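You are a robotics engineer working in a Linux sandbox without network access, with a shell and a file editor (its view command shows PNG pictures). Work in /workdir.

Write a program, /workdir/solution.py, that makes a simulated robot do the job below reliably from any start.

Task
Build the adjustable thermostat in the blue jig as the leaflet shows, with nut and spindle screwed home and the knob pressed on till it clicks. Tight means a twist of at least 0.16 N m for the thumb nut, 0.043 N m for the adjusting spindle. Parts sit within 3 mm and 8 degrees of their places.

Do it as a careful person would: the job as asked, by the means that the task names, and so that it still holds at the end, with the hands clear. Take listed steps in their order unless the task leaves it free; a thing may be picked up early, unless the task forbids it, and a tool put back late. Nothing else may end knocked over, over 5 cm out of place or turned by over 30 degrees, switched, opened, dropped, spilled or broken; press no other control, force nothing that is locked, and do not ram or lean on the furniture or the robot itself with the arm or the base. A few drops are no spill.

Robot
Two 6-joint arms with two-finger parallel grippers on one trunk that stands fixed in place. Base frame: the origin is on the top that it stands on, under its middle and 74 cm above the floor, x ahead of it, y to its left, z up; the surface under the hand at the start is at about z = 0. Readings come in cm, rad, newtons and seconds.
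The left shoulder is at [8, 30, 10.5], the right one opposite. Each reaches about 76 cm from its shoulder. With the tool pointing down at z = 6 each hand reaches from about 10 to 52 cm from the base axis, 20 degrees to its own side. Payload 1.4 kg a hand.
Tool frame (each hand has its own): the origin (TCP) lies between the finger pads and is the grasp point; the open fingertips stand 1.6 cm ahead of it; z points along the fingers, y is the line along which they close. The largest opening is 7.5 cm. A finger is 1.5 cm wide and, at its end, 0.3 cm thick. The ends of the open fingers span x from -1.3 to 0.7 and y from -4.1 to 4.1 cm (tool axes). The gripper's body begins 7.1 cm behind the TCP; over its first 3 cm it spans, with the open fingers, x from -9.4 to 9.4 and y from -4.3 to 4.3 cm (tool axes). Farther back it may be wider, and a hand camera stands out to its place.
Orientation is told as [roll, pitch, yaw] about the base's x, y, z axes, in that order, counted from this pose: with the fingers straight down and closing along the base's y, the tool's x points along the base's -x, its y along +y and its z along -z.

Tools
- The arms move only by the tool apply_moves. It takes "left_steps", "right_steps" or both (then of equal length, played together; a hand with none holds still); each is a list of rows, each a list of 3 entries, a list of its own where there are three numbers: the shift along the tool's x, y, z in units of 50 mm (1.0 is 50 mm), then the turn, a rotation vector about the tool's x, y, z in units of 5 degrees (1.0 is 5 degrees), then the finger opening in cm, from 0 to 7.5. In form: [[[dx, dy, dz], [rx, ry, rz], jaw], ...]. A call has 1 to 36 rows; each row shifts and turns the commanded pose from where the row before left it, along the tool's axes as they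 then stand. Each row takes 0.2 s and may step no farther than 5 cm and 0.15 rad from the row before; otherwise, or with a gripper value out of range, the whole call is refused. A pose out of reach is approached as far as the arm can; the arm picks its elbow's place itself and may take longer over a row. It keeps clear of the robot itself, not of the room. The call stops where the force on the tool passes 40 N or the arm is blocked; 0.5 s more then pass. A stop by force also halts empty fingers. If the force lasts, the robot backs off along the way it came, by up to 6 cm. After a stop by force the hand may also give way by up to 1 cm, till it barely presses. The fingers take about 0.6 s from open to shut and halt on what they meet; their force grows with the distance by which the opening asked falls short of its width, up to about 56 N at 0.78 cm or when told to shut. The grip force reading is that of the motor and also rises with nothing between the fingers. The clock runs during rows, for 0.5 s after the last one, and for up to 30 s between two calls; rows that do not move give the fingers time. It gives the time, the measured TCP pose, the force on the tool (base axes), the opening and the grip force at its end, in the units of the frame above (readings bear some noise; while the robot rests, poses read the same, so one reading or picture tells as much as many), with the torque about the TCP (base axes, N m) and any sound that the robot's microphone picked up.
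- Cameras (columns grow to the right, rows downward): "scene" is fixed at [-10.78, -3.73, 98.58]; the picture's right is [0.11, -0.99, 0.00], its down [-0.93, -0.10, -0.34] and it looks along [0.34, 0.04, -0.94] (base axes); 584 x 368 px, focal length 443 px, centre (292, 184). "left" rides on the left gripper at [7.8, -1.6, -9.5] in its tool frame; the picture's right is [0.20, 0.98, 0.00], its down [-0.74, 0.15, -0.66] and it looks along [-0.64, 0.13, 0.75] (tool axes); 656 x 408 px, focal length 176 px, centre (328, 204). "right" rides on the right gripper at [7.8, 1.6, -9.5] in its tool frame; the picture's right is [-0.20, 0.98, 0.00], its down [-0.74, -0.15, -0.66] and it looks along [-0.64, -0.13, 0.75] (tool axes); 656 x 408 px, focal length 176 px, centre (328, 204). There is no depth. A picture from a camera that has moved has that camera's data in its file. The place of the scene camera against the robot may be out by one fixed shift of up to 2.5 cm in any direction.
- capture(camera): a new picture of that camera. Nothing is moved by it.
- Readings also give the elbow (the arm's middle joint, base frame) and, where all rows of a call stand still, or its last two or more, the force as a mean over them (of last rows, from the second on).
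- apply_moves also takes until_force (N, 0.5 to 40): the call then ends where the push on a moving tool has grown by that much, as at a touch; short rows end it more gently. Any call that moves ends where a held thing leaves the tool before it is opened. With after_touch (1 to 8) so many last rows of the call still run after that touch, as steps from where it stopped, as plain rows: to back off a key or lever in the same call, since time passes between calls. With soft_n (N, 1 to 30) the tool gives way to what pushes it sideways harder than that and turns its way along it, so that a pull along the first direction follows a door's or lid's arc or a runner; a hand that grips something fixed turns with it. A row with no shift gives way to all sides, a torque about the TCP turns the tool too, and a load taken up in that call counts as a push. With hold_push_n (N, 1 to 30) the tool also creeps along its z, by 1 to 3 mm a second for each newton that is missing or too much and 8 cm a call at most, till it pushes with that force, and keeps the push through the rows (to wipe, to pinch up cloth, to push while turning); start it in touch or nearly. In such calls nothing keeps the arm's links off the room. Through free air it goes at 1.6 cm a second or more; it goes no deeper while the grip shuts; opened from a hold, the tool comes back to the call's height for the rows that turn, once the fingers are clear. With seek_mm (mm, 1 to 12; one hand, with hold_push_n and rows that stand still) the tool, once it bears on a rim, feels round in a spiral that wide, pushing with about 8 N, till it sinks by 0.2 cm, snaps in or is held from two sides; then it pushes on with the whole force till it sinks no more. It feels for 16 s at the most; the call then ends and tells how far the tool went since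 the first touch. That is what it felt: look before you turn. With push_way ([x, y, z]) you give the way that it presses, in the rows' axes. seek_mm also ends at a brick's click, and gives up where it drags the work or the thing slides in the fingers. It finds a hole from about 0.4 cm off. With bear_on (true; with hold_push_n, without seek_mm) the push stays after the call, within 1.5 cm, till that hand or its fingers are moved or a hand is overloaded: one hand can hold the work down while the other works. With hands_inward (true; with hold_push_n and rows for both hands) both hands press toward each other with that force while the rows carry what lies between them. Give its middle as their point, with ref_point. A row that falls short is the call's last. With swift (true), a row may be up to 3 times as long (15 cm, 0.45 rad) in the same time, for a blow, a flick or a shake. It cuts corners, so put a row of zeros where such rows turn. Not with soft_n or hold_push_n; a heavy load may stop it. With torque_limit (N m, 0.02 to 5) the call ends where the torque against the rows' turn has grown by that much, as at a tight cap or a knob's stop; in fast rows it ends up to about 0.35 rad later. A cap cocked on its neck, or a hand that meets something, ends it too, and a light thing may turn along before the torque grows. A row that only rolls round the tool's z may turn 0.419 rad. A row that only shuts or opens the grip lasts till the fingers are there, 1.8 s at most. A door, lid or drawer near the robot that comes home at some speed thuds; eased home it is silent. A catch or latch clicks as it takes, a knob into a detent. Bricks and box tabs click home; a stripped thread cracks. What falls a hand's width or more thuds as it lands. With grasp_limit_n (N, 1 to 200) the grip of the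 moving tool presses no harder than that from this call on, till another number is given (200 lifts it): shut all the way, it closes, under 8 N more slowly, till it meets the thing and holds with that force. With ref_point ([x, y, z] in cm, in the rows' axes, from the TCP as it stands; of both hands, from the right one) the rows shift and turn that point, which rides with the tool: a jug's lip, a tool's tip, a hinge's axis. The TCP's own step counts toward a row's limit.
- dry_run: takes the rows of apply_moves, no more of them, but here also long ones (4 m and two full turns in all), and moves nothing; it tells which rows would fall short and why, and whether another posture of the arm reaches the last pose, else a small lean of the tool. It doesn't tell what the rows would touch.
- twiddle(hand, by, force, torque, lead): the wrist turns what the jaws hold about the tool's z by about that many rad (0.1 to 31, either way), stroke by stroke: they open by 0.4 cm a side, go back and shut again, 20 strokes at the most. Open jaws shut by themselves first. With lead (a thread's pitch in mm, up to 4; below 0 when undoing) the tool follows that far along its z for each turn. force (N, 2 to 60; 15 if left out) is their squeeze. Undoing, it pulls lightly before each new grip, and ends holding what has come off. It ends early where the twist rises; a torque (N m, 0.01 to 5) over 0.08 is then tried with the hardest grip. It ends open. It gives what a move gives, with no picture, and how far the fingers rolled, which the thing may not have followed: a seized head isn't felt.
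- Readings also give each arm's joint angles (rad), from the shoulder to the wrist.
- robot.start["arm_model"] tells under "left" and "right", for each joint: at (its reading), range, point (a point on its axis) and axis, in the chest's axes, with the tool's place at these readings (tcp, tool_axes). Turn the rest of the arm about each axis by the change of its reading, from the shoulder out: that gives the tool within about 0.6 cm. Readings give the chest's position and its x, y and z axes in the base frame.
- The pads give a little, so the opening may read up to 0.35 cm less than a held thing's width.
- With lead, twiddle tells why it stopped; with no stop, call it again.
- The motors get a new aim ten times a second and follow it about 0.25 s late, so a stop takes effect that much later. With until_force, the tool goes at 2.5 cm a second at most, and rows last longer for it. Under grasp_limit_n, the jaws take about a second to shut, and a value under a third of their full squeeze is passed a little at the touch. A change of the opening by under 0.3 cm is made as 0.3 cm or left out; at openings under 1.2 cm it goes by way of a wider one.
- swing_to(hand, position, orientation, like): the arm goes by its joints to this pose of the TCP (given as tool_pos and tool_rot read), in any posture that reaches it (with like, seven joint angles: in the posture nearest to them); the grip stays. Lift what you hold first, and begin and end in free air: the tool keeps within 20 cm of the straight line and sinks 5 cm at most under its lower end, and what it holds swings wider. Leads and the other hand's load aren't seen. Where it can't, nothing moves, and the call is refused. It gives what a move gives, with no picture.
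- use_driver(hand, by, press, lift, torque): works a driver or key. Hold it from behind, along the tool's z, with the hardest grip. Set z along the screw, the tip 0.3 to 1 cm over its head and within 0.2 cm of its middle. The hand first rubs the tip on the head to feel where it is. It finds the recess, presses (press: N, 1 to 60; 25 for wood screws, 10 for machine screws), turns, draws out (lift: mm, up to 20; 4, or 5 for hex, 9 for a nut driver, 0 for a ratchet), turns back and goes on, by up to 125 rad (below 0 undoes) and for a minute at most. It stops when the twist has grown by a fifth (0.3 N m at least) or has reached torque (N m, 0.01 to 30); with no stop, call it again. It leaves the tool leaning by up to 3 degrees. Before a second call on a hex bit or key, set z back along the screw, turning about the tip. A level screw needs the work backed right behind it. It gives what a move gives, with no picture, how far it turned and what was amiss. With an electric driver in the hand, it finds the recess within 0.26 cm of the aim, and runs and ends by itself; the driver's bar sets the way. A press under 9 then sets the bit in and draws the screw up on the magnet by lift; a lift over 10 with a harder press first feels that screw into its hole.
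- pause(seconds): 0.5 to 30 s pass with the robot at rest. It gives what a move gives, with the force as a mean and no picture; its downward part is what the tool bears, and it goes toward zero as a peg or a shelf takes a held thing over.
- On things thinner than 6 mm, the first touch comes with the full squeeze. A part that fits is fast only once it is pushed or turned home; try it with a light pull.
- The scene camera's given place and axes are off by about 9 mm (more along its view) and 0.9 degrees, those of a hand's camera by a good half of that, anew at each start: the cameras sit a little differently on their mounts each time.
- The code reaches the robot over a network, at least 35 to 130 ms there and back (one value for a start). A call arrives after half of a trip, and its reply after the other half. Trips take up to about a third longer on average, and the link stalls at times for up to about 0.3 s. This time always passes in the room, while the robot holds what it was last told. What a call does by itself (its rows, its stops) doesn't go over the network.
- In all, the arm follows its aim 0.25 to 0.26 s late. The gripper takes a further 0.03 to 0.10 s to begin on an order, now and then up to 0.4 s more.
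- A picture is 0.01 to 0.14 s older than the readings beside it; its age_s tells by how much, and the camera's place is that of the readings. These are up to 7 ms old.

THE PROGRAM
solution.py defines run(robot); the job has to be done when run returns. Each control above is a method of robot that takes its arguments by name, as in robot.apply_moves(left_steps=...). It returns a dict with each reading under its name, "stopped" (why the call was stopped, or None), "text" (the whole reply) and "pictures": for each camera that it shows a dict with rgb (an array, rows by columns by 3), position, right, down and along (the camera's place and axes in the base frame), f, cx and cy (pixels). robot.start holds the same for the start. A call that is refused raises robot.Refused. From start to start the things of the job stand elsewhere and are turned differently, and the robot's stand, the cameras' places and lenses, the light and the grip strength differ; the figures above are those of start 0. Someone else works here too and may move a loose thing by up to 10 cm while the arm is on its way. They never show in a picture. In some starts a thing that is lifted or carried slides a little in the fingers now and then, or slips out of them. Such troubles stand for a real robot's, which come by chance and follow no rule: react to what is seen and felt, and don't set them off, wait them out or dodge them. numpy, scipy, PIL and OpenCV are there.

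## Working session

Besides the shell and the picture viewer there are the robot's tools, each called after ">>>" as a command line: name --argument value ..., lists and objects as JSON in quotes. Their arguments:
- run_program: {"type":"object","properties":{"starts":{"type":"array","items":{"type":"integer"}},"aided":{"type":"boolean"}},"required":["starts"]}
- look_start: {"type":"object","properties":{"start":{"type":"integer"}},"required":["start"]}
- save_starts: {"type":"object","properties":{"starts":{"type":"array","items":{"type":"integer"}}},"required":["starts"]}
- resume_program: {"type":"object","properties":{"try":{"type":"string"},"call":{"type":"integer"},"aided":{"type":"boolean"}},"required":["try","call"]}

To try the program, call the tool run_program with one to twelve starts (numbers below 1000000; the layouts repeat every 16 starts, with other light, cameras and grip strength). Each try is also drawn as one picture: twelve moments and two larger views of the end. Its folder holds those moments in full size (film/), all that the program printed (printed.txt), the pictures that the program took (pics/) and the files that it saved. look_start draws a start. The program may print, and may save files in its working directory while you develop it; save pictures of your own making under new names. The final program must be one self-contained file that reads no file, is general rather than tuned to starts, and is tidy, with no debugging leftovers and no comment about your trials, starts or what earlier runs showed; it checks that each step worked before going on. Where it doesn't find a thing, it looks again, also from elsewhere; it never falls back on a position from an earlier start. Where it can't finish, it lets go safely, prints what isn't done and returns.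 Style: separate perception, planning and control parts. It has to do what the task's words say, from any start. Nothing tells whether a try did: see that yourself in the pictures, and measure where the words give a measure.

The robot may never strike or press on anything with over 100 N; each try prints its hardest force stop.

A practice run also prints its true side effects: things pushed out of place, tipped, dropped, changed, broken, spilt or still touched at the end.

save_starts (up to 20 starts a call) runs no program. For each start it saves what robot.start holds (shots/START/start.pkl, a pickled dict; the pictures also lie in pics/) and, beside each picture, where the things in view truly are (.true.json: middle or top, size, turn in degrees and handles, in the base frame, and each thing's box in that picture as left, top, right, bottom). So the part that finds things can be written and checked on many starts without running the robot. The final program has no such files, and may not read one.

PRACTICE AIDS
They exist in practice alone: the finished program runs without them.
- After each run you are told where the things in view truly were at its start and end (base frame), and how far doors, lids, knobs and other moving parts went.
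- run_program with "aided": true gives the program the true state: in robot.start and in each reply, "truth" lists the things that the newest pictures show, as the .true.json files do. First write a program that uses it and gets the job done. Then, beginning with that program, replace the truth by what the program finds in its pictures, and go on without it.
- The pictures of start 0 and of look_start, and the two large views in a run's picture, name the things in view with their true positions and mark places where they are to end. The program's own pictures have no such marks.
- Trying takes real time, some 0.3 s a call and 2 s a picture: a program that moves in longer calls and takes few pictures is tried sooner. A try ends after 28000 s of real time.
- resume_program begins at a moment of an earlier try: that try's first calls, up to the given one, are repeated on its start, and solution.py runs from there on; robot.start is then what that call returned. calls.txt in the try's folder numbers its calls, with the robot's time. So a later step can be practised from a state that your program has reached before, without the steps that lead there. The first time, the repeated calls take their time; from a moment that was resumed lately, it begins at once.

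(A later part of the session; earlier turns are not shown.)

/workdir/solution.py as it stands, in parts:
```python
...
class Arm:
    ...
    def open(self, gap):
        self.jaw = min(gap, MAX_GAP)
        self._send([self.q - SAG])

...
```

View /workdir/v/e53.png

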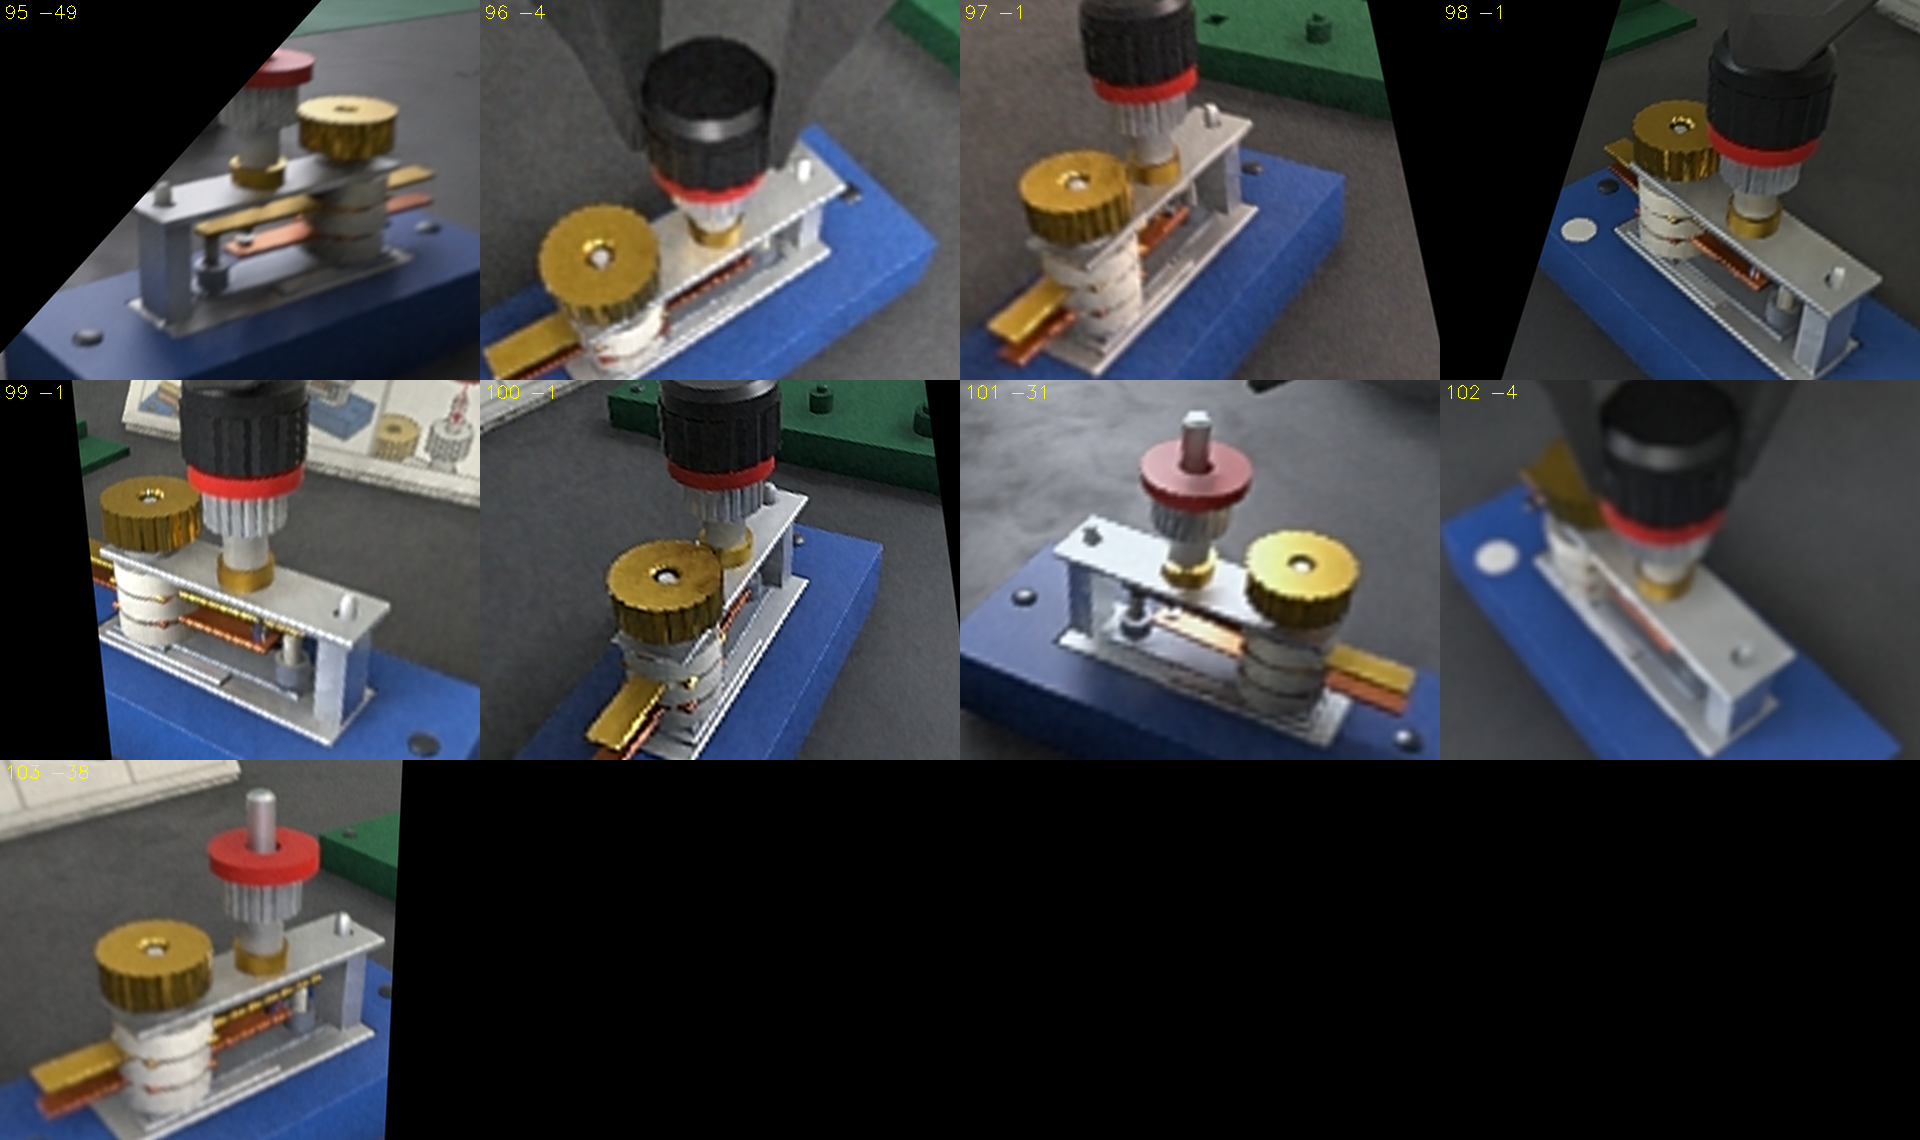

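```bash
cd /workdir && cmp solution.py old/solution_056.py && grep -c "harness\|open(" solution.py; grep -n "open(" solution.py | grep -v "arm.open\|def open" ; JIG="{3:(22.5,6),4:(22.5,11),5:(27.5,1),6:(27.5,1),7:(22.5,1),8:(22.5,6)}" ./py endviews2.py v/e53b.png runs/053_start97 runs/053_start100 runs/053_start102
```

```text
9
```

>>> run_program --starts '[105,106,107,108,109,110,111,112,113,114]'

```text
start 105: the program ran to its end; ended at 4052 s after 4464 calls; force stops 0; side effects: none; picture: runs/056_start105/film.png
truly, at the start (base frame, cm): thermostat bracket middle [1.9, 10.0, 2.1], turned 148.0 degrees; bimetal strip middle [19.4, 35.8, 1.8], turned -83.0 degrees; square ceramic tube middle [38.7, -11.7, 1.0], turned -129.0 degrees; ceramic spacer middle [20.5, 0.4, 2.7], turned -90.0 degrees; copper contact blade middle [25.2, 34.9, 1.6], turned -93.0 degrees; ceramic spacer middle [22.9, -3.6, 1.9], turned -97.0 degrees; brass contact blade middle [28.8, 36.0, 1.4], turned -88.0 degrees; ceramic spacer middle [20.6, -8.5, 2.7], turned -95.0 degrees; steel bridge middle [34.5, 36.5, 1.8], turned -84.0 degrees; red stop ring middle [25.3, -8.4, 2.6], turned -90.0 degrees; thumb nut middle [31.2, -18.3, 0.6], turned 124.0 degrees; adjusting spindle middle [37.0, 6.5, 0.9], turned -153.0 degrees; black knob middle [9.3, 0.3, 0.9], turned -96.0 degrees; thermostat leaflet middle [52.1, 24.6, 13.3], turned -88.0 degrees; stiff-lead thermostat middle [32.6, -32.3, 4.7], turned -103.0 degrees; stiff-lead thermostat middle [32.6, -26.2, 4.7], turned -84.0 degrees
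truly, at the end (base frame, cm): thermostat bracket middle [22.5, 16.0, 4.0], turned -90.0 degrees; ceramic spacer middle [22.6, 18.1, 2.8], turned -104.0 degrees; copper contact blade middle [22.5, 17.8, 3.3], turned -90.0 degrees; ceramic spacer middle [22.6, 18.1, 3.6], turned -160.0 degrees; brass contact blade middle [22.5, 17.4, 3.8], turned -88.0 degrees; ceramic spacer middle [22.6, 18.0, 4.3], turned 37.0 degrees; steel bridge middle [22.5, 15.6, 5.0], turned -91.0 degrees; thumb nut middle [22.5, 18.1, 5.6], turned -158.0 degrees; black knob middle [22.5, 15.3, 8.7], turned -67.0 degrees; thermostat leaflet middle [52.1, 24.6, 13.3], turned -88.0 degrees; stiff-lead thermostat middle [32.6, -32.3, 4.7], turned -103.0 degrees; stiff-lead thermostat middle [32.6, -26.2, 4.7], turned -84.0 degrees; stiff-lead thermostat middle [26.4, -32.4, 4.7], turned -97.0 degrees; stiff-lead thermostat middle [26.4, -26.1, 4.7], turned -77.0 degrees; sleeving leaflet middle [52.9, -55.0, 13.3], turned -90.0 degrees; stiff-lead thermostat middle [20.2, -32.5, 4.7], turned -78.0 degrees
Trying again to fit the knob: the knob is not to be seen on its seat.
Stopped, as the knob is nowhere to be seen. Not done: knob.

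start 106: the program ran to its end; ended at 2586 s after 3593 calls; force stops 0; side effects: none; picture: runs/056_start106/film.png
truly, at the start (base frame, cm): thermostat bracket middle [19.0, -8.1, 2.1], turned 37.0 degrees; bimetal strip middle [25.4, 20.8, 1.8], turned -90.0 degrees; ceramic push pin middle [32.1, 8.8, 0.7], turned 169.0 degrees; square ceramic tube middle [45.7, -11.3, 1.0], turned 134.0 degrees; ceramic spacer middle [25.5, -14.6, 2.7], turned -90.0 degrees; copper contact blade middle [28.8, 20.9, 1.6], turned -91.0 degrees; ceramic spacer middle [35.0, -19.3, 1.9], turned -84.0 degrees; brass contact blade middle [33.5, 21.1, 1.4], turned -94.0 degrees; ceramic spacer middle [25.5, -19.0, 2.7], turned -89.0 degrees; steel bridge middle [38.3, 21.5, 1.8], turned -99.0 degrees; washer middle [31.4, -15.5, 1.7], turned -96.0 degrees; red stop ring middle [30.3, -23.4, 2.6], turned -90.0 degrees; thumb nut middle [35.4, 12.8, 0.6], turned 50.0 degrees; adjusting spindle middle [46.5, 5.2, 0.9], turned -80.0 degrees; black knob middle [36.0, -7.5, 0.9], turned 116.0 degrees; stiff-lead thermostat middle [37.6, -41.2, 4.7], turned -84.0 degrees
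truly, at the end (base frame, cm): thermostat bracket middle [27.5, 1.0, 4.0], turned -90.0 degrees; bimetal strip middle [27.5, 1.2, 2.8], turned -88.0 degrees; ceramic spacer middle [27.5, 3.0, 2.8], turned -44.0 degrees; copper contact blade middle [27.5, 2.8, 3.3], turned -90.0 degrees; ceramic spacer middle [27.4, 3.0, 4.3], turned 67.0 degrees; brass contact blade middle [27.4, 2.3, 3.8], turned -90.0 degrees; ceramic spacer middle [27.5, 3.1, 3.6], turned -24.0 degrees; steel bridge middle [27.4, 0.6, 5.0], turned -90.0 degrees; red stop ring middle [27.4, 0.3, 7.6], turned 54.0 degrees; thumb nut middle [27.5, 3.1, 5.6], turned -99.0 degrees; adjusting spindle middle [27.4, 0.3, 6.6], turned 57.0 degrees; black knob middle [27.4, 0.3, 8.7], turned 144.0 degrees; stiff-lead thermostat middle [37.6, -47.3, 4.7], turned -103.0 degrees; thermostat leaflet middle [61.0, -7.8, 13.3], turned -96.0 degrees; stiff-lead thermostat middle [31.4, -47.4, 4.7], turned -97.0 degrees; stiff-lead thermostat middle [25.2, -41.0, 4.7], turned -94.0 degrees
Trying again to fit the washer: the right arm was stopped: stopped in row 2 (right hand): the held thing left the tool; the commanded pose is now the measured one.
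The thermostat is built.

start 107: the program ran to its end; ended at 2334 s after 3364 calls; force stops 0; side effects: none; picture: runs/056_start107/film.png
truly, at the start (base frame, cm): thermostat bracket middle [35.7, -8.3, 2.1], turned 36.0 degrees; bimetal strip middle [24.2, 15.9, 1.8], turned -89.0 degrees; square ceramic tube middle [30.7, -15.9, 1.0], turned -103.0 degrees; ceramic spacer middle [35.2, -21.9, 1.9], turned -56.0 degrees; copper contact blade middle [29.0, 16.3, 1.6], turned -86.0 degrees; ceramic spacer middle [25.5, -24.0, 2.7], turned -90.0 degrees; brass contact blade middle [34.1, 16.2, 1.4], turned -93.0 degrees; ceramic spacer middle [25.5, -28.4, 2.7], turned -90.0 degrees; steel bridge middle [38.6, 16.0, 1.8], turned -90.0 degrees; washer middle [28.9, -21.7, 1.7], turned -96.0 degrees; red stop ring middle [30.3, -28.4, 2.6], turned -90.0 degrees; thumb nut middle [41.1, -23.1, 0.6], turned -102.0 degrees; adjusting spindle middle [42.1, 3.2, 0.9], turned 46.0 degrees; black knob middle [34.8, -1.1, 0.9], turned -49.0 degrees; stiff-lead thermostat middle [37.6, -46.2, 4.7], turned -84.0 degrees; stiff-lead thermostat middle [31.4, -46.1, 4.7], turned -77.0 degrees
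truly, at the end (base frame, cm): thermostat bracket middle [27.5, -4.0, 4.0], turned -91.0 degrees; ceramic spacer middle [27.5, -2.0, 2.8], turned -73.0 degrees; copper contact blade middle [27.5, -2.2, 3.3], turned -91.0 degrees; ceramic spacer middle [27.5, -2.0, 3.6], turned 27.0 degrees; brass contact blade middle [27.5, -2.7, 3.8], turned -90.0 degrees; ceramic spacer middle [27.5, -2.0, 4.3], turned -12.0 degrees; steel bridge middle [27.5, -4.5, 5.0], turned -91.0 degrees; red stop ring middle [27.5, -4.8, 7.6], turned -101.0 degrees; thumb nut middle [27.5, -1.9, 5.6], turned -179.0 degrees; adjusting spindle middle [27.5, -4.8, 6.6], turned -59.0 degrees; black knob middle [27.5, -4.8, 8.7], turned -53.0 degrees; stiff-lead thermostat middle [37.6, -46.2, 4.7], turned -84.0 degrees; stiff-lead thermostat middle [31.4, -46.1, 4.7], turned -77.0 degrees; stiff-lead thermostat middle [37.6, -52.3, 4.7], turned -103.0 degrees; stiff-lead thermostat middle [25.2, -46.0, 4.7], turned -94.0 degrees; stiff-lead thermostat middle [31.4, -52.4, 4.7], turned -97.0 degrees
The thermostat is built.

start 108: the program ran to its end; ended at 2396 s after 3737 calls; force stops 0; side effects: none; picture: runs/056_start108/film.png
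truly, at the start (base frame, cm): thermostat bracket middle [13.9, 14.2, 2.1], turned -22.0 degrees; bimetal strip middle [19.2, 24.1, 1.7], turned -88.0 degrees; square ceramic tube middle [40.4, 15.5, 1.0], turned -71.0 degrees; ceramic spacer middle [24.3, -13.5, 1.9], turned -86.0 degrees; copper contact blade middle [22.9, 26.5, 1.6], turned -86.0 degrees; ceramic spacer middle [20.5, -14.0, 2.7], turned -90.0 degrees; brass contact blade middle [29.2, 25.8, 1.4], turned -90.0 degrees; ceramic spacer middle [31.3, -13.9, 1.9], turned -63.0 degrees; steel bridge middle [32.9, 26.4, 1.8], turned -87.0 degrees; washer middle [25.3, -9.6, 2.5], turned -90.0 degrees; red stop ring middle [25.3, -18.4, 2.6], turned -90.0 degrees; thumb nut middle [35.3, -2.1, 0.6], turned 121.0 degrees; adjusting spindle middle [13.9, -5.5, 0.9], turned 155.0 degrees; black knob middle [33.5, -25.1, 0.9], turned -126.0 degrees; stiff-lead thermostat middle [32.6, -36.2, 4.7], turned -84.0 degrees; stiff-lead thermostat middle [32.6, -42.3, 4.7], turned -103.0 degrees
truly, at the end (base frame, cm): thermostat bracket middle [22.5, 6.0, 4.0], turned -91.0 degrees; bimetal strip middle [22.6, 6.2, 2.8], turned -89.0 degrees; ceramic spacer middle [22.6, 8.0, 2.8], turned 153.0 degrees; copper contact blade middle [22.6, 7.8, 3.3], turned -91.0 degrees; ceramic spacer middle [22.6, 8.1, 3.6], turned -52.0 degrees; brass contact blade middle [22.5, 7.3, 3.8], turned -91.0 degrees; ceramic spacer middle [22.5, 8.0, 4.3], turned -106.0 degrees; steel bridge middle [22.5, 5.6, 5.0], turned -91.0 degrees; red stop ring middle [22.5, 5.3, 7.6], turned -161.0 degrees; thumb nut middle [22.5, 8.1, 5.6], turned -30.0 degrees; adjusting spindle middle [22.5, 5.3, 6.6], turned -138.0 degrees; black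 knob middle [22.5, 5.3, 8.7], turned -82.0 degrees; stiff-lead thermostat middle [32.6, -36.2, 4.7], turned -84.0 degrees; stiff-lead thermostat middle [32.6, -42.3, 4.7], turned -103.0 degrees; stiff-lead thermostat middle [26.4, -36.1, 4.7], turned -77.0 degrees; thermostat leaflet middle [53.3, -4.8, 13.3], turned -87.0 degrees
Trying again to fit the bracket: the left arm was stopped: stopped in row 5 (left hand): the held thing left the tool; the commanded pose is now the measured one.
The thermostat is built.

start 109: the program ran to its end; ended at 2374 s after 3522 calls; force stops 0; side effects: none; picture: runs/056_start109/film.png
truly, at the start (base frame, cm): thermostat bracket middle [10.0, -4.6, 2.1], turned -2.0 degrees; bimetal strip middle [20.4, 25.8, 1.8], turned -90.0 degrees; ceramic push pin middle [34.7, 11.5, 0.7], turned -55.0 degrees; square ceramic tube middle [37.3, -21.4, 1.0], turned -70.0 degrees; ceramic spacer middle [30.4, -12.6, 1.9], turned -93.0 degrees; copper contact blade middle [25.5, 26.0, 1.6], turned -90.0 degrees; ceramic spacer middle [25.2, -13.1, 1.9], turned -89.0 degrees; brass contact blade middle [29.2, 26.5, 1.4], turned -94.0 degrees; ceramic spacer middle [20.5, -18.4, 2.7], turned -90.0 degrees; steel bridge middle [33.6, 26.0, 1.8], turned -90.0 degrees; washer middle [25.3, -9.6, 2.5], turned -90.0 degrees; red stop ring middle [25.3, -18.4, 2.6], turned -90.0 degrees; thumb nut middle [32.5, -28.0, 0.6], turned -27.0 degrees; adjusting spindle middle [16.1, 8.4, 0.9], turned 73.0 degrees; black knob middle [9.1, -13.4, 0.9], turned 29.0 degrees; stiff-lead thermostat middle [32.6, -36.2, 4.7], turned -84.0 degrees
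truly, at the end (base frame, cm): thermostat bracket middle [22.5, 6.0, 4.0], turned -90.0 degrees; bimetal strip middle [22.5, 6.2, 2.8], turned -90.0 degrees; ceramic spacer middle [22.4, 8.1, 3.6], turned 66.0 degrees; copper contact blade middle [22.4, 7.8, 3.3], turned -91.0 degrees; ceramic spacer middle [22.4, 8.1, 2.8], turned 134.0 degrees; brass contact blade middle [22.4, 7.4, 3.8], turned -89.0 degrees; ceramic spacer middle [22.4, 8.1, 4.3], turned 165.0 degrees; steel bridge middle [22.4, 5.6, 5.0], turned -90.0 degrees; red stop ring middle [22.5, 5.3, 7.6], turned 156.0 degrees; thumb nut middle [22.5, 8.1, 5.6], turned -140.0 degrees; adjusting spindle middle [22.4, 5.3, 6.6], turned -42.0 degrees; black knob middle [22.4, 5.3, 8.7], turned -35.0 degrees; stiff-lead thermostat middle [32.6, -36.2, 4.7], turned -84.0 degrees; stiff-lead thermostat middle [32.6, -42.3, 4.7], turned -103.0 degrees; stiff-lead thermostat middle [26.4, -36.1, 4.7], turned -77.0 degrees; stiff-lead thermostat middle [26.4, -42.4, 4.7], turned -97.0 degrees
The thermostat is built.

start 110: the program ran to its end; ended at 4766 s after 5912 calls; force stops 1, the hardest at 40 N; side effects: none; picture: runs/056_start110/film.png
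truly, at the start (base frame, cm): thermostat bracket middle [39.3, -5.3, 2.1], turned 77.0 degrees; bimetal strip middle [24.3, 20.3, 1.8], turned -91.0 degrees; ceramic push pin middle [27.2, -35.7, 0.7], turned 1.0 degrees; ceramic spacer middle [25.5, -14.6, 2.7], turned -90.0 degrees; copper contact blade middle [29.7, 20.6, 1.6], turned -89.0 degrees; ceramic spacer middle [35.3, -21.4, 1.9], turned -100.0 degrees; brass contact blade middle [33.7, 21.1, 1.4], turned -93.0 degrees; ceramic spacer middle [31.1, -18.5, 1.9], turned -89.0 degrees; steel bridge middle [38.0, 21.3, 1.8], turned -96.0 degrees; washer middle [36.1, -15.4, 1.7], turned -107.0 degrees; red stop ring middle [30.3, -23.4, 2.6], turned -90.0 degrees; thumb nut middle [17.1, -14.2, 0.6], turned 88.0 degrees; adjusting spindle middle [41.7, -20.1, 0.9], turned 5.0 degrees; black knob middle [32.4, 3.0, 0.9], turned -165.0 degrees; stiff-lead thermostat middle [37.6, -41.2, 4.7], turned -84.0 degrees; stiff-lead thermostat middle [31.4, -41.1, 4.7], turned -77.0 degrees
truly, at the end (base frame, cm): thermostat bracket middle [27.5, 1.0, 4.0], turned -90.0 degrees; bimetal strip middle [27.5, 1.2, 2.8], turned -91.0 degrees; ceramic spacer middle [27.5, 3.1, 2.8], turned -28.0 degrees; copper contact blade middle [27.5, 2.8, 3.3], turned -90.0 degrees; ceramic spacer middle [27.5, 3.1, 4.3], turned -141.0 degrees; brass contact blade middle [27.5, 2.4, 3.8], turned -92.0 degrees; ceramic spacer middle [27.5, 3.0, 3.6], turned -122.0 degrees; steel bridge middle [27.5, 0.6, 5.0], turned -90.0 degrees; red stop ring middle [27.5, 0.3, 7.6], turned -149.0 degrees; thumb nut middle [27.5, 3.1, 5.6], turned -91.0 degrees; adjusting spindle middle [27.5, 0.3, 6.6], turned -58.0 degrees; black knob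 middle [27.5, 0.3, 8.7], turned 27.0 degrees; stiff-lead thermostat middle [37.6, -41.2, 4.7], turned -84.0 degrees; stiff-lead thermostat middle [31.4, -41.1, 4.7], turned -77.0 degrees; stiff-lead thermostat middle [37.6, -47.3, 4.7], turned -103.0 degrees; stiff-lead thermostat middle [31.4, -47.4, 4.7], turned -97.0 degrees
Trying again to fit the brass: the brass has slid too far up between the fingers.
Trying again to fit the brass: the brass has slid too far up between the fingers.
Trying again to fit the spacer: the spacer is not where it was.
Trying again to fit the washer: the left arm was stopped: stopped in row 15 (right hand): the held thing left the tool; the commanded pose is now the measured one.
Trying again to fit the washer: the left arm was stopped: stopped in row 2 (left hand): the held thing left the tool; the commanded pose is now the measured one.
Trying again to fit the washer: the right arm was stopped: stopped in row 2 (right hand): the held thing left the tool; the commanded pose is now the measured one.
Trying again to fit the washer: the left arm was stopped: stopped in row 2 (left hand): the held thing left the tool; the commanded pose is now the measured one.
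Trying again to fit the washer: the right arm was stopped: stopped in row 2 (right hand): the held thing left the tool; the commanded pose is now the measured one.
Trying again to fit the washer: the left arm was stopped: stopped in row 2 (left hand): the force on the tool passed its limit at 40 N (the readings are from after the stop); the commanded pose is now the measured one.
Trying again to fit the washer: the right arm was stopped: stopped in row 2 (right hand): the held thing left the tool; the commanded pose is now the measured one.
Trying again to fit the washer: the right arm was stopped: stopped in row 2 (right hand): the held thing left the tool; the commanded pose is now the measured one.
Trying again to fit the washer: the left arm was stopped: stopped in row 2 (left hand): the held thing left the tool; the commanded pose is now the measured one.
Trying again to fit the washer: the left arm was stopped: stopped in row 2 (left hand): the held thing left the tool; the commanded pose is now the measured one.
The thermostat is built.

start 111: the program ran to its end; ended at 2974 s after 3950 calls; force stops 0; side effects: sl stat1 tipped; sl stat1 was pushed out of place; picture: runs/056_start111/film.png
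truly, at the start (base frame, cm): thermostat bracket middle [9.0, -14.8, 2.1], turned -143.0 degrees; bimetal strip middle [20.4, 10.8, 1.8], turned -90.0 degrees; square ceramic tube middle [28.7, -20.7, 1.0], turned -144.0 degrees; ceramic spacer middle [25.4, -28.1, 1.9], turned -96.0 degrees; copper contact blade middle [26.5, 10.2, 1.6], turned -84.0 degrees; ceramic spacer middle [31.0, -31.6, 1.9], turned -122.0 degrees; brass contact blade middle [30.2, 11.5, 1.4], turned -89.0 degrees; ceramic spacer middle [20.5, -33.4, 2.7], turned -90.0 degrees; steel bridge middle [33.6, 11.0, 1.8], turned -90.0 degrees; red stop ring middle [25.3, -33.4, 2.6], turned -90.0 degrees; thumb nut middle [26.2, -42.2, 0.6], turned -170.0 degrees; black knob middle [41.5, -14.9, 0.9], turned -77.0 degrees; thermostat leaflet middle [55.5, -9.4, 13.3], turned -87.0 degrees; stiff-lead thermostat middle [32.6, -51.2, 4.7], turned -84.0 degrees; stiff-lead thermostat middle [26.4, -51.1, 4.7], turned -77.0 degrees; stiff-lead thermostat middle [32.6, -57.3, 4.7], turned -103.0 degrees
truly, at the end (base frame, cm): thermostat bracket middle [22.5, -9.0, 4.0], turned -90.0 degrees; bimetal strip middle [22.5, -8.8, 2.8], turned -90.0 degrees; ceramic spacer middle [22.5, -6.9, 2.8], turned 5.0 degrees; copper contact blade middle [22.5, -7.2, 3.3], turned -92.0 degrees; ceramic spacer middle [22.5, -7.0, 3.6], turned -18.0 degrees; brass contact blade middle [22.5, -7.7, 3.8], turned -90.0 degrees; ceramic spacer middle [22.5, -7.0, 4.3], turned 63.0 degrees; steel bridge middle [22.5, -9.5, 5.0], turned -89.0 degrees; red stop ring middle [22.5, -9.8, 7.6], turned -136.0 degrees; thumb nut middle [22.5, -6.9, 5.6], turned -178.0 degrees; adjusting spindle middle [22.5, -9.8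, 6.6], turned 146.0 degrees; black knob middle [22.5, -9.7, 8.7], turned -117.0 degrees; thermostat leaflet middle [55.5, -9.4, 13.3], turned -87.0 degrees; stiff-lead thermostat middle [26.4, -51.1, 4.7], turned -77.0 degrees; stiff-lead thermostat middle [26.4, -57.4, 4.7], turned -97.0 degrees; stiff-lead thermostat middle [14.3, -50.5, 0.9], turned -94.0 degrees
Trying again to fit the spindle: the right arm fell short.
Trying again to fit the spindle: the spindle is not where it was.
The thermostat is built.

start 112: the program ran to its end; ended at 2257 s after 3715 calls; force stops 0; side effects: none; picture: runs/056_start112/film.png
truly, at the start (base frame, cm): thermostat bracket middle [39.5, 21.9, 2.1], turned 18.0 degrees; bimetal strip middle [25.4, 30.6, 1.8], turned -95.0 degrees; ceramic push pin middle [41.7, 2.5, 0.7], turned 40.0 degrees; ceramic spacer middle [31.2, -9.3, 1.9], turned -90.0 degrees; copper contact blade middle [30.6, 30.4, 1.6], turned -86.0 degrees; ceramic spacer middle [25.5, -8.9, 2.7], turned -93.0 degrees; brass contact blade middle [35.0, 31.1, 1.4], turned -91.0 degrees; ceramic spacer middle [25.5, -13.4, 2.7], turned -90.0 degrees; steel bridge middle [39.8, 31.7, 1.8], turned -88.0 degrees; washer middle [34.1, -5.9, 1.7], turned -85.0 degrees; red stop ring middle [30.3, -13.4, 2.6], turned -90.0 degrees; thumb nut middle [30.7, 19.0, 0.6], turned -135.0 degrees; adjusting spindle middle [37.9, 6.4, 0.9], turned 70.0 degrees; black knob middle [15.3, -11.0, 0.9], turned -88.0 degrees; stiff-lead thermostat middle [37.6, -31.2, 4.7], turned -84.0 degrees; stiff-lead thermostat middle [37.6, -37.3, 4.7], turned -103.0 degrees
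truly, at the end (base frame, cm): thermostat bracket middle [27.5, 11.0, 4.0], turned -90.0 degrees; bimetal strip middle [27.5, 11.2, 2.8], turned -92.0 degrees; copper contact blade middle [27.5, 12.9, 3.3], turned -92.0 degrees; ceramic spacer middle [27.5, 13.1, 2.8], turned -128.0 degrees; brass contact blade middle [27.5, 12.4, 3.8], turned -91.0 degrees; ceramic spacer middle [27.4, 13.1, 4.3], turned 44.0 degrees; steel bridge middle [27.5, 10.6, 5.0], turned -90.0 degrees; red stop ring middle [27.5, 10.4, 7.6], turned 99.0 degrees; thumb nut middle [27.5, 13.1, 5.6], turned -108.0 degrees; black knob middle [27.5, 10.4, 8.7], turned -60.0 degrees; thermostat leaflet middle [57.0, 19.5, 13.3], turned -93.0 degrees; stiff-lead thermostat middle [37.6, -31.2, 4.7], turned -84.0 degrees; stiff-lead thermostat middle [31.4, -31.1, 4.7], turned -77.0 degrees; stiff-lead thermostat middle [31.4, -37.4, 4.7], turned -97.0 degrees; stiff-lead thermostat middle [25.2, -31.0, 4.7], turned -94.0 degrees; stiff-lead thermostat middle [25.2, -37.5, 4.7], turned -78.0 degrees
The thermostat is built.

start 113: the program ran to its end; ended at 2407 s after 3625 calls; force stops 0; side effects: none; picture: runs/056_start113/film.png
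truly, at the start (base frame, cm): thermostat bracket middle [16.3, 1.2, 2.1], turned -23.0 degrees; bimetal strip middle [26.1, 21.0, 1.8], turned -90.0 degrees; ceramic push pin middle [37.7, -7.9, 0.7], turned 139.0 degrees; square ceramic tube middle [35.8, 18.3, 1.5], turned 12.0 degrees; ceramic spacer middle [30.4, -18.6, 1.9], turned -62.0 degrees; copper contact blade middle [30.9, 22.1, 1.6], turned -90.0 degrees; ceramic spacer middle [25.5, -19.0, 2.7], turned -90.0 degrees; brass contact blade middle [34.2, 20.8, 1.4], turned -90.0 degrees; ceramic spacer middle [25.5, -23.4, 2.7], turned -90.0 degrees; steel bridge middle [38.6, 21.0, 1.8], turned -90.0 degrees; washer middle [35.6, -16.9, 1.7], turned -106.0 degrees; red stop ring middle [30.3, -23.4, 2.6], turned -90.0 degrees; thumb nut middle [43.2, 4.9, 0.6], turned 73.0 degrees; adjusting spindle middle [32.9, -32.9, 0.9], turned 58.0 degrees; black knob middle [42.4, -31.6, 0.9], turned 43.0 degrees; stiff-lead thermostat middle [37.6, -41.2, 4.7], turned -84.0 degrees
truly, at the end (base frame, cm): thermostat bracket middle [27.5, 1.0, 4.0], turned -90.0 degrees; bimetal strip middle [27.5, 1.2, 2.8], turned -90.0 degrees; ceramic push pin middle [27.6, -1.0, 3.2], turned -174.0 degrees; ceramic spacer middle [27.6, 3.1, 2.8], turned 54.0 degrees; copper contact blade middle [27.5, 2.8, 3.3], turned -90.0 degrees; ceramic spacer middle [27.5, 3.1, 3.6], turned -22.0 degrees; brass contact blade middle [27.5, 2.4, 3.8], turned -88.0 degrees; ceramic spacer middle [27.5, 3.1, 4.3], turned -108.0 degrees; steel bridge middle [27.5, 0.6, 5.0], turned -90.0 degrees; red stop ring middle [27.6, 0.3, 7.6], turned -161.0 degrees; thumb nut middle [27.5, 3.1, 5.6], turned -2.0 degrees; adjusting spindle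 middle [27.5, 0.3, 6.6], turned -52.0 degrees; black knob middle [27.5, 0.3, 8.7], turned 103.0 degrees; stiff-lead thermostat middle [37.6, -41.2, 4.7], turned -84.0 degrees; stiff-lead thermostat middle [31.4, -41.1, 4.7], turned -77.0 degrees; stiff-lead thermostat middle [25.2, -41.0, 4.7], turned -94.0 degrees
Trying again to fit the bracket: the bracket is not where it was.
The thermostat is built.

start 114: the program ran to its end; ended at 2350 s after 3400 calls; force stops 0; side effects: none; picture: runs/056_start114/film.png
truly, at the start (base frame, cm): thermostat bracket middle [12.1, 0.4, 2.1], turned 0.0 degrees; bimetal strip middle [20.4, 25.8, 1.8], turned -90.0 degrees; ceramic push pin middle [37.1, 17.5, 0.7], turned -155.0 degrees; square ceramic tube middle [23.5, 16.0, 1.0], turned -2.0 degrees; ceramic spacer middle [20.5, -9.6, 2.7], turned -90.0 degrees; copper contact blade middle [25.0, 25.7, 1.6], turned -85.0 degrees; ceramic spacer middle [20.5, -14.0, 2.7], turned -90.0 degrees; brass contact blade middle [30.4, 25.8, 1.4], turned -93.0 degrees; ceramic spacer middle [28.2, -14.1, 1.9], turned -73.0 degrees; steel bridge middle [34.5, 25.4, 1.8], turned -92.0 degrees; washer middle [24.2, -10.8, 1.7], turned -98.0 degrees; red stop ring middle [25.3, -18.4, 2.6], turned -90.0 degrees; thumb nut middle [28.9, -24.8, 0.6], turned -112.0 degrees; adjusting spindle middle [37.2, -16.3, 0.9], turned 143.0 degrees; black knob middle [31.4, 4.2, 0.9], turned -24.0 degrees; stiff-lead thermostat middle [32.6, -36.2, 4.7], turned -84.0 degrees
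truly, at the end (base frame, cm): thermostat bracket middle [22.5, 6.0, 4.0], turned -91.0 degrees; bimetal strip middle [22.5, 6.3, 2.8], turned -92.0 degrees; ceramic spacer middle [22.6, 8.1, 2.8], turned 156.0 degrees; copper contact blade middle [22.6, 7.9, 3.3], turned -91.0 degrees; ceramic spacer middle [22.6, 8.2, 3.6], turned -63.0 degrees; brass contact blade middle [22.5, 7.4, 3.8], turned -91.0 degrees; ceramic spacer middle [22.5, 8.1, 4.3], turned 76.0 degrees; steel bridge middle [22.4, 5.6, 5.0], turned -91.0 degrees; red stop ring middle [22.4, 5.4, 7.6], turned -160.0 degrees; thumb nut middle [22.5, 8.1, 5.6], turned -91.0 degrees; adjusting spindle middle [22.4, 5.4, 6.6], turned -138.0 degrees; black knob middle [22.4, 5.4, 8.7], turned -39.0 degrees; thermostat leaflet middle [53.8, 11.9, 13.3], turned -96.0 degrees; stiff-lead thermostat middle [32.6, -42.3, 4.7], turned -103.0 degrees; stiff-lead thermostat middle [26.4, -36.1, 4.7], turned -77.0 degrees; stiff-lead thermostat middle [26.4, -42.4, 4.7], turned -97.0 degrees
The thermostat is built.
```

```bash
cd /workdir && cmp solution.py runs/056_start105/solution.py && echo same && export JIG="{3:(22.5,6),4:(22.5,11),5:(27.5,1),6:(27.5,1),7:(22.5,1),8:(22.5,6)}" && timeout 60 ./py endviews.py v/e56.png runs/056_start1* ; RMAX=45 WH="(200,200)" N=9 timeout 40 ./py strip.py v/s111.png runs/056_start111 19 -50.5 3 2300 3950 2 9; grep -n -i "short" runs/056_start111/calls.txt | head -3
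```

```text
same
33 [2351, 2355, 2373, 2377, 2801, 3339, 3350, 3399, 3417, 3428, 3450, 3484, 3495, 3514, 3827, 3831, 3835]
```

View /workdir/v/e56.png

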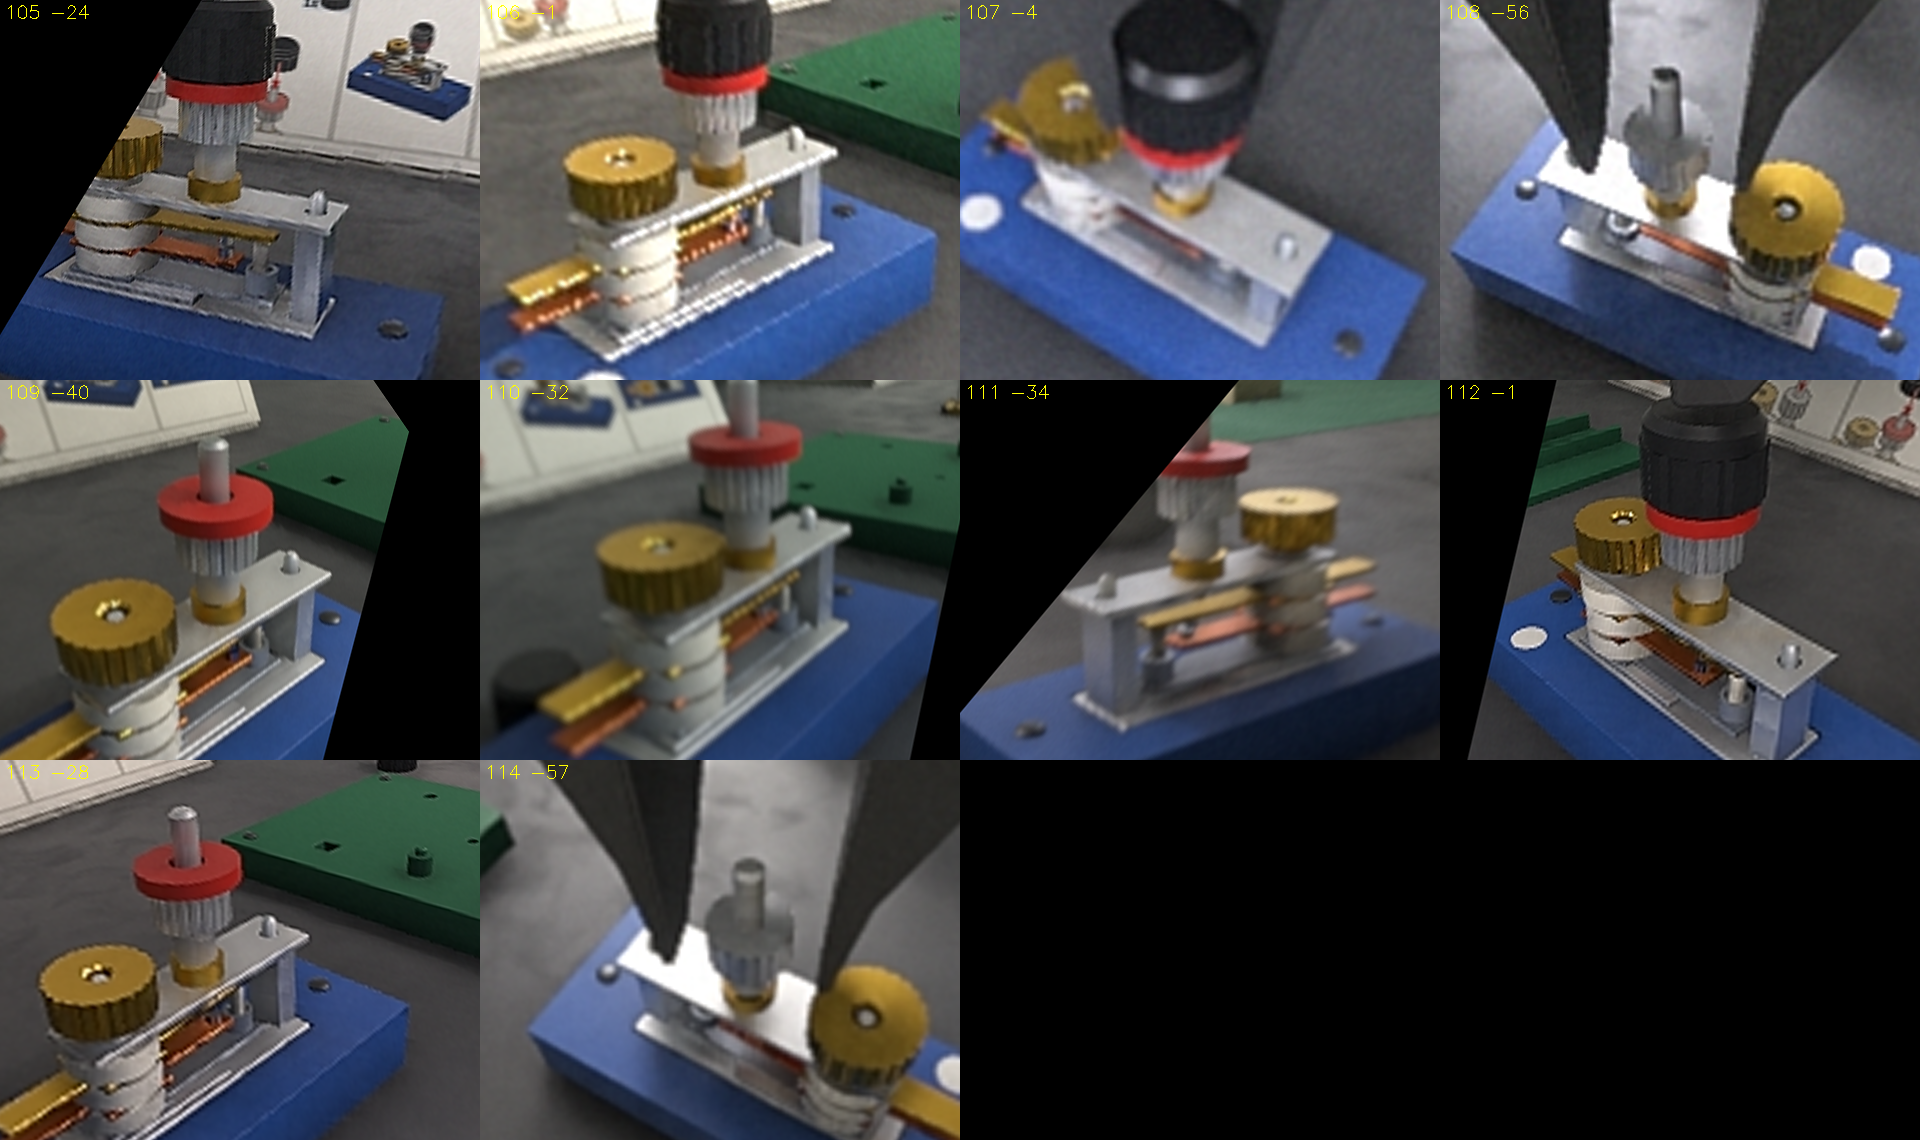

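View /workdir/runs/056_start111/film.png

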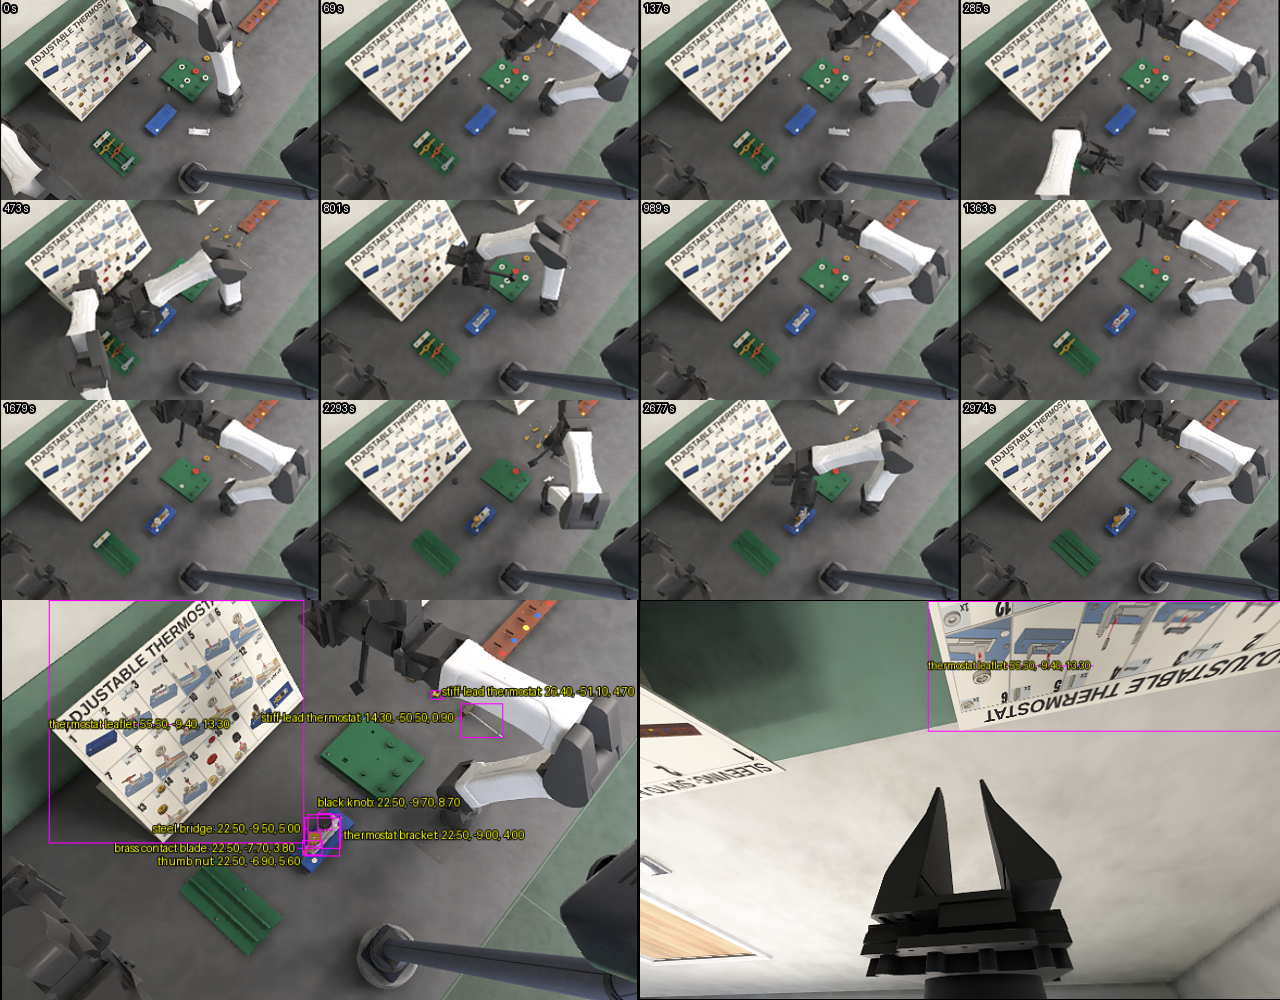

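View /workdir/v/e53b.png

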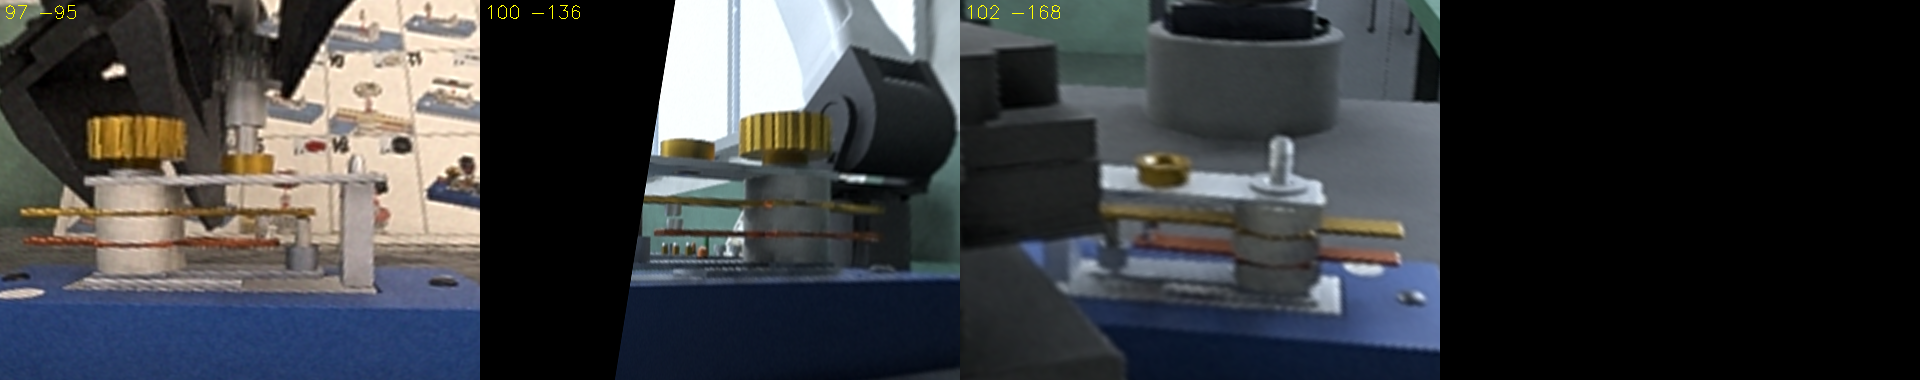

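```bash
cd /workdir && timeout 40 ./py endviews2.py v/e56b.png runs/056_start107 runs/056_start108 runs/056_start114 runs/056_start110; RMAX=45 WH="(200,200)" N=9 timeout 40 ./py strip.py v/s111.png runs/056_start111 19 -50.5 3 0 3500 5 9; grep -i -n "snap\|click" runs/056_start105/calls.txt | head -3
```

```text
42 [51, 178, 962, 1202, 2364, 2801, 3359, 3428, 3486]
```

View /workdir/v/e56b.png

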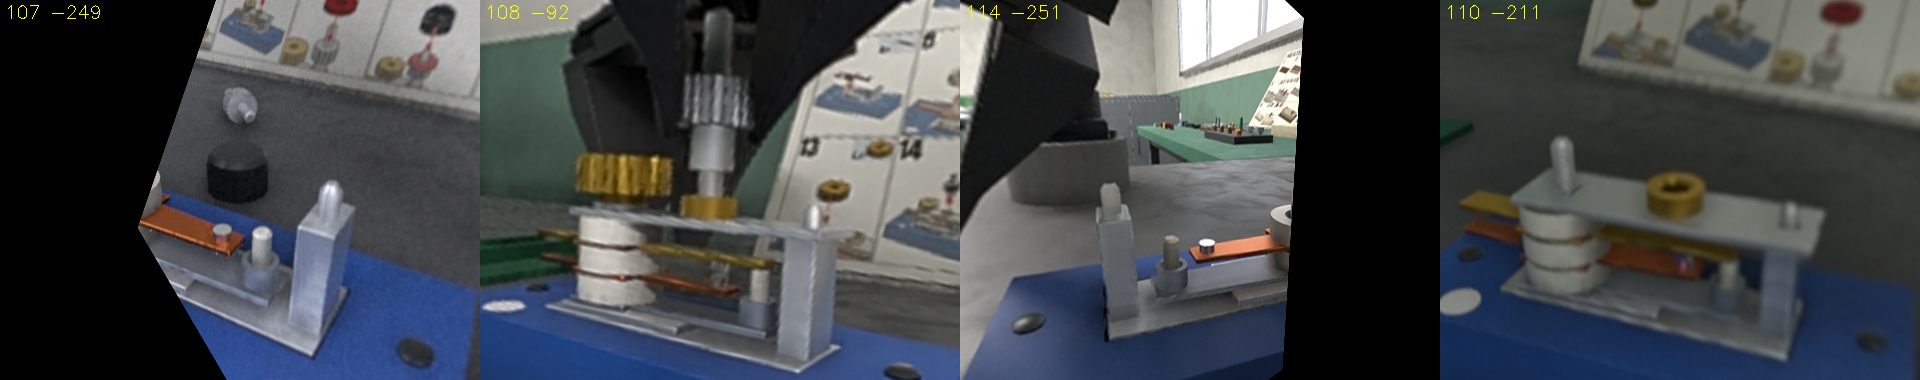

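View /workdir/v/s111.png

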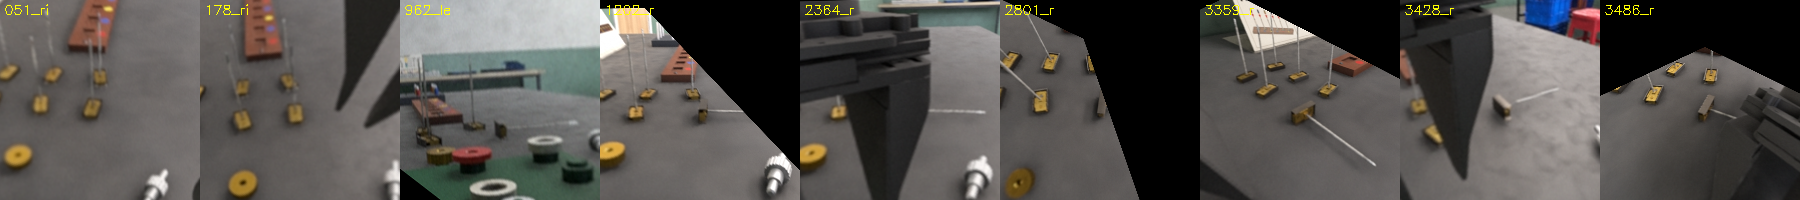

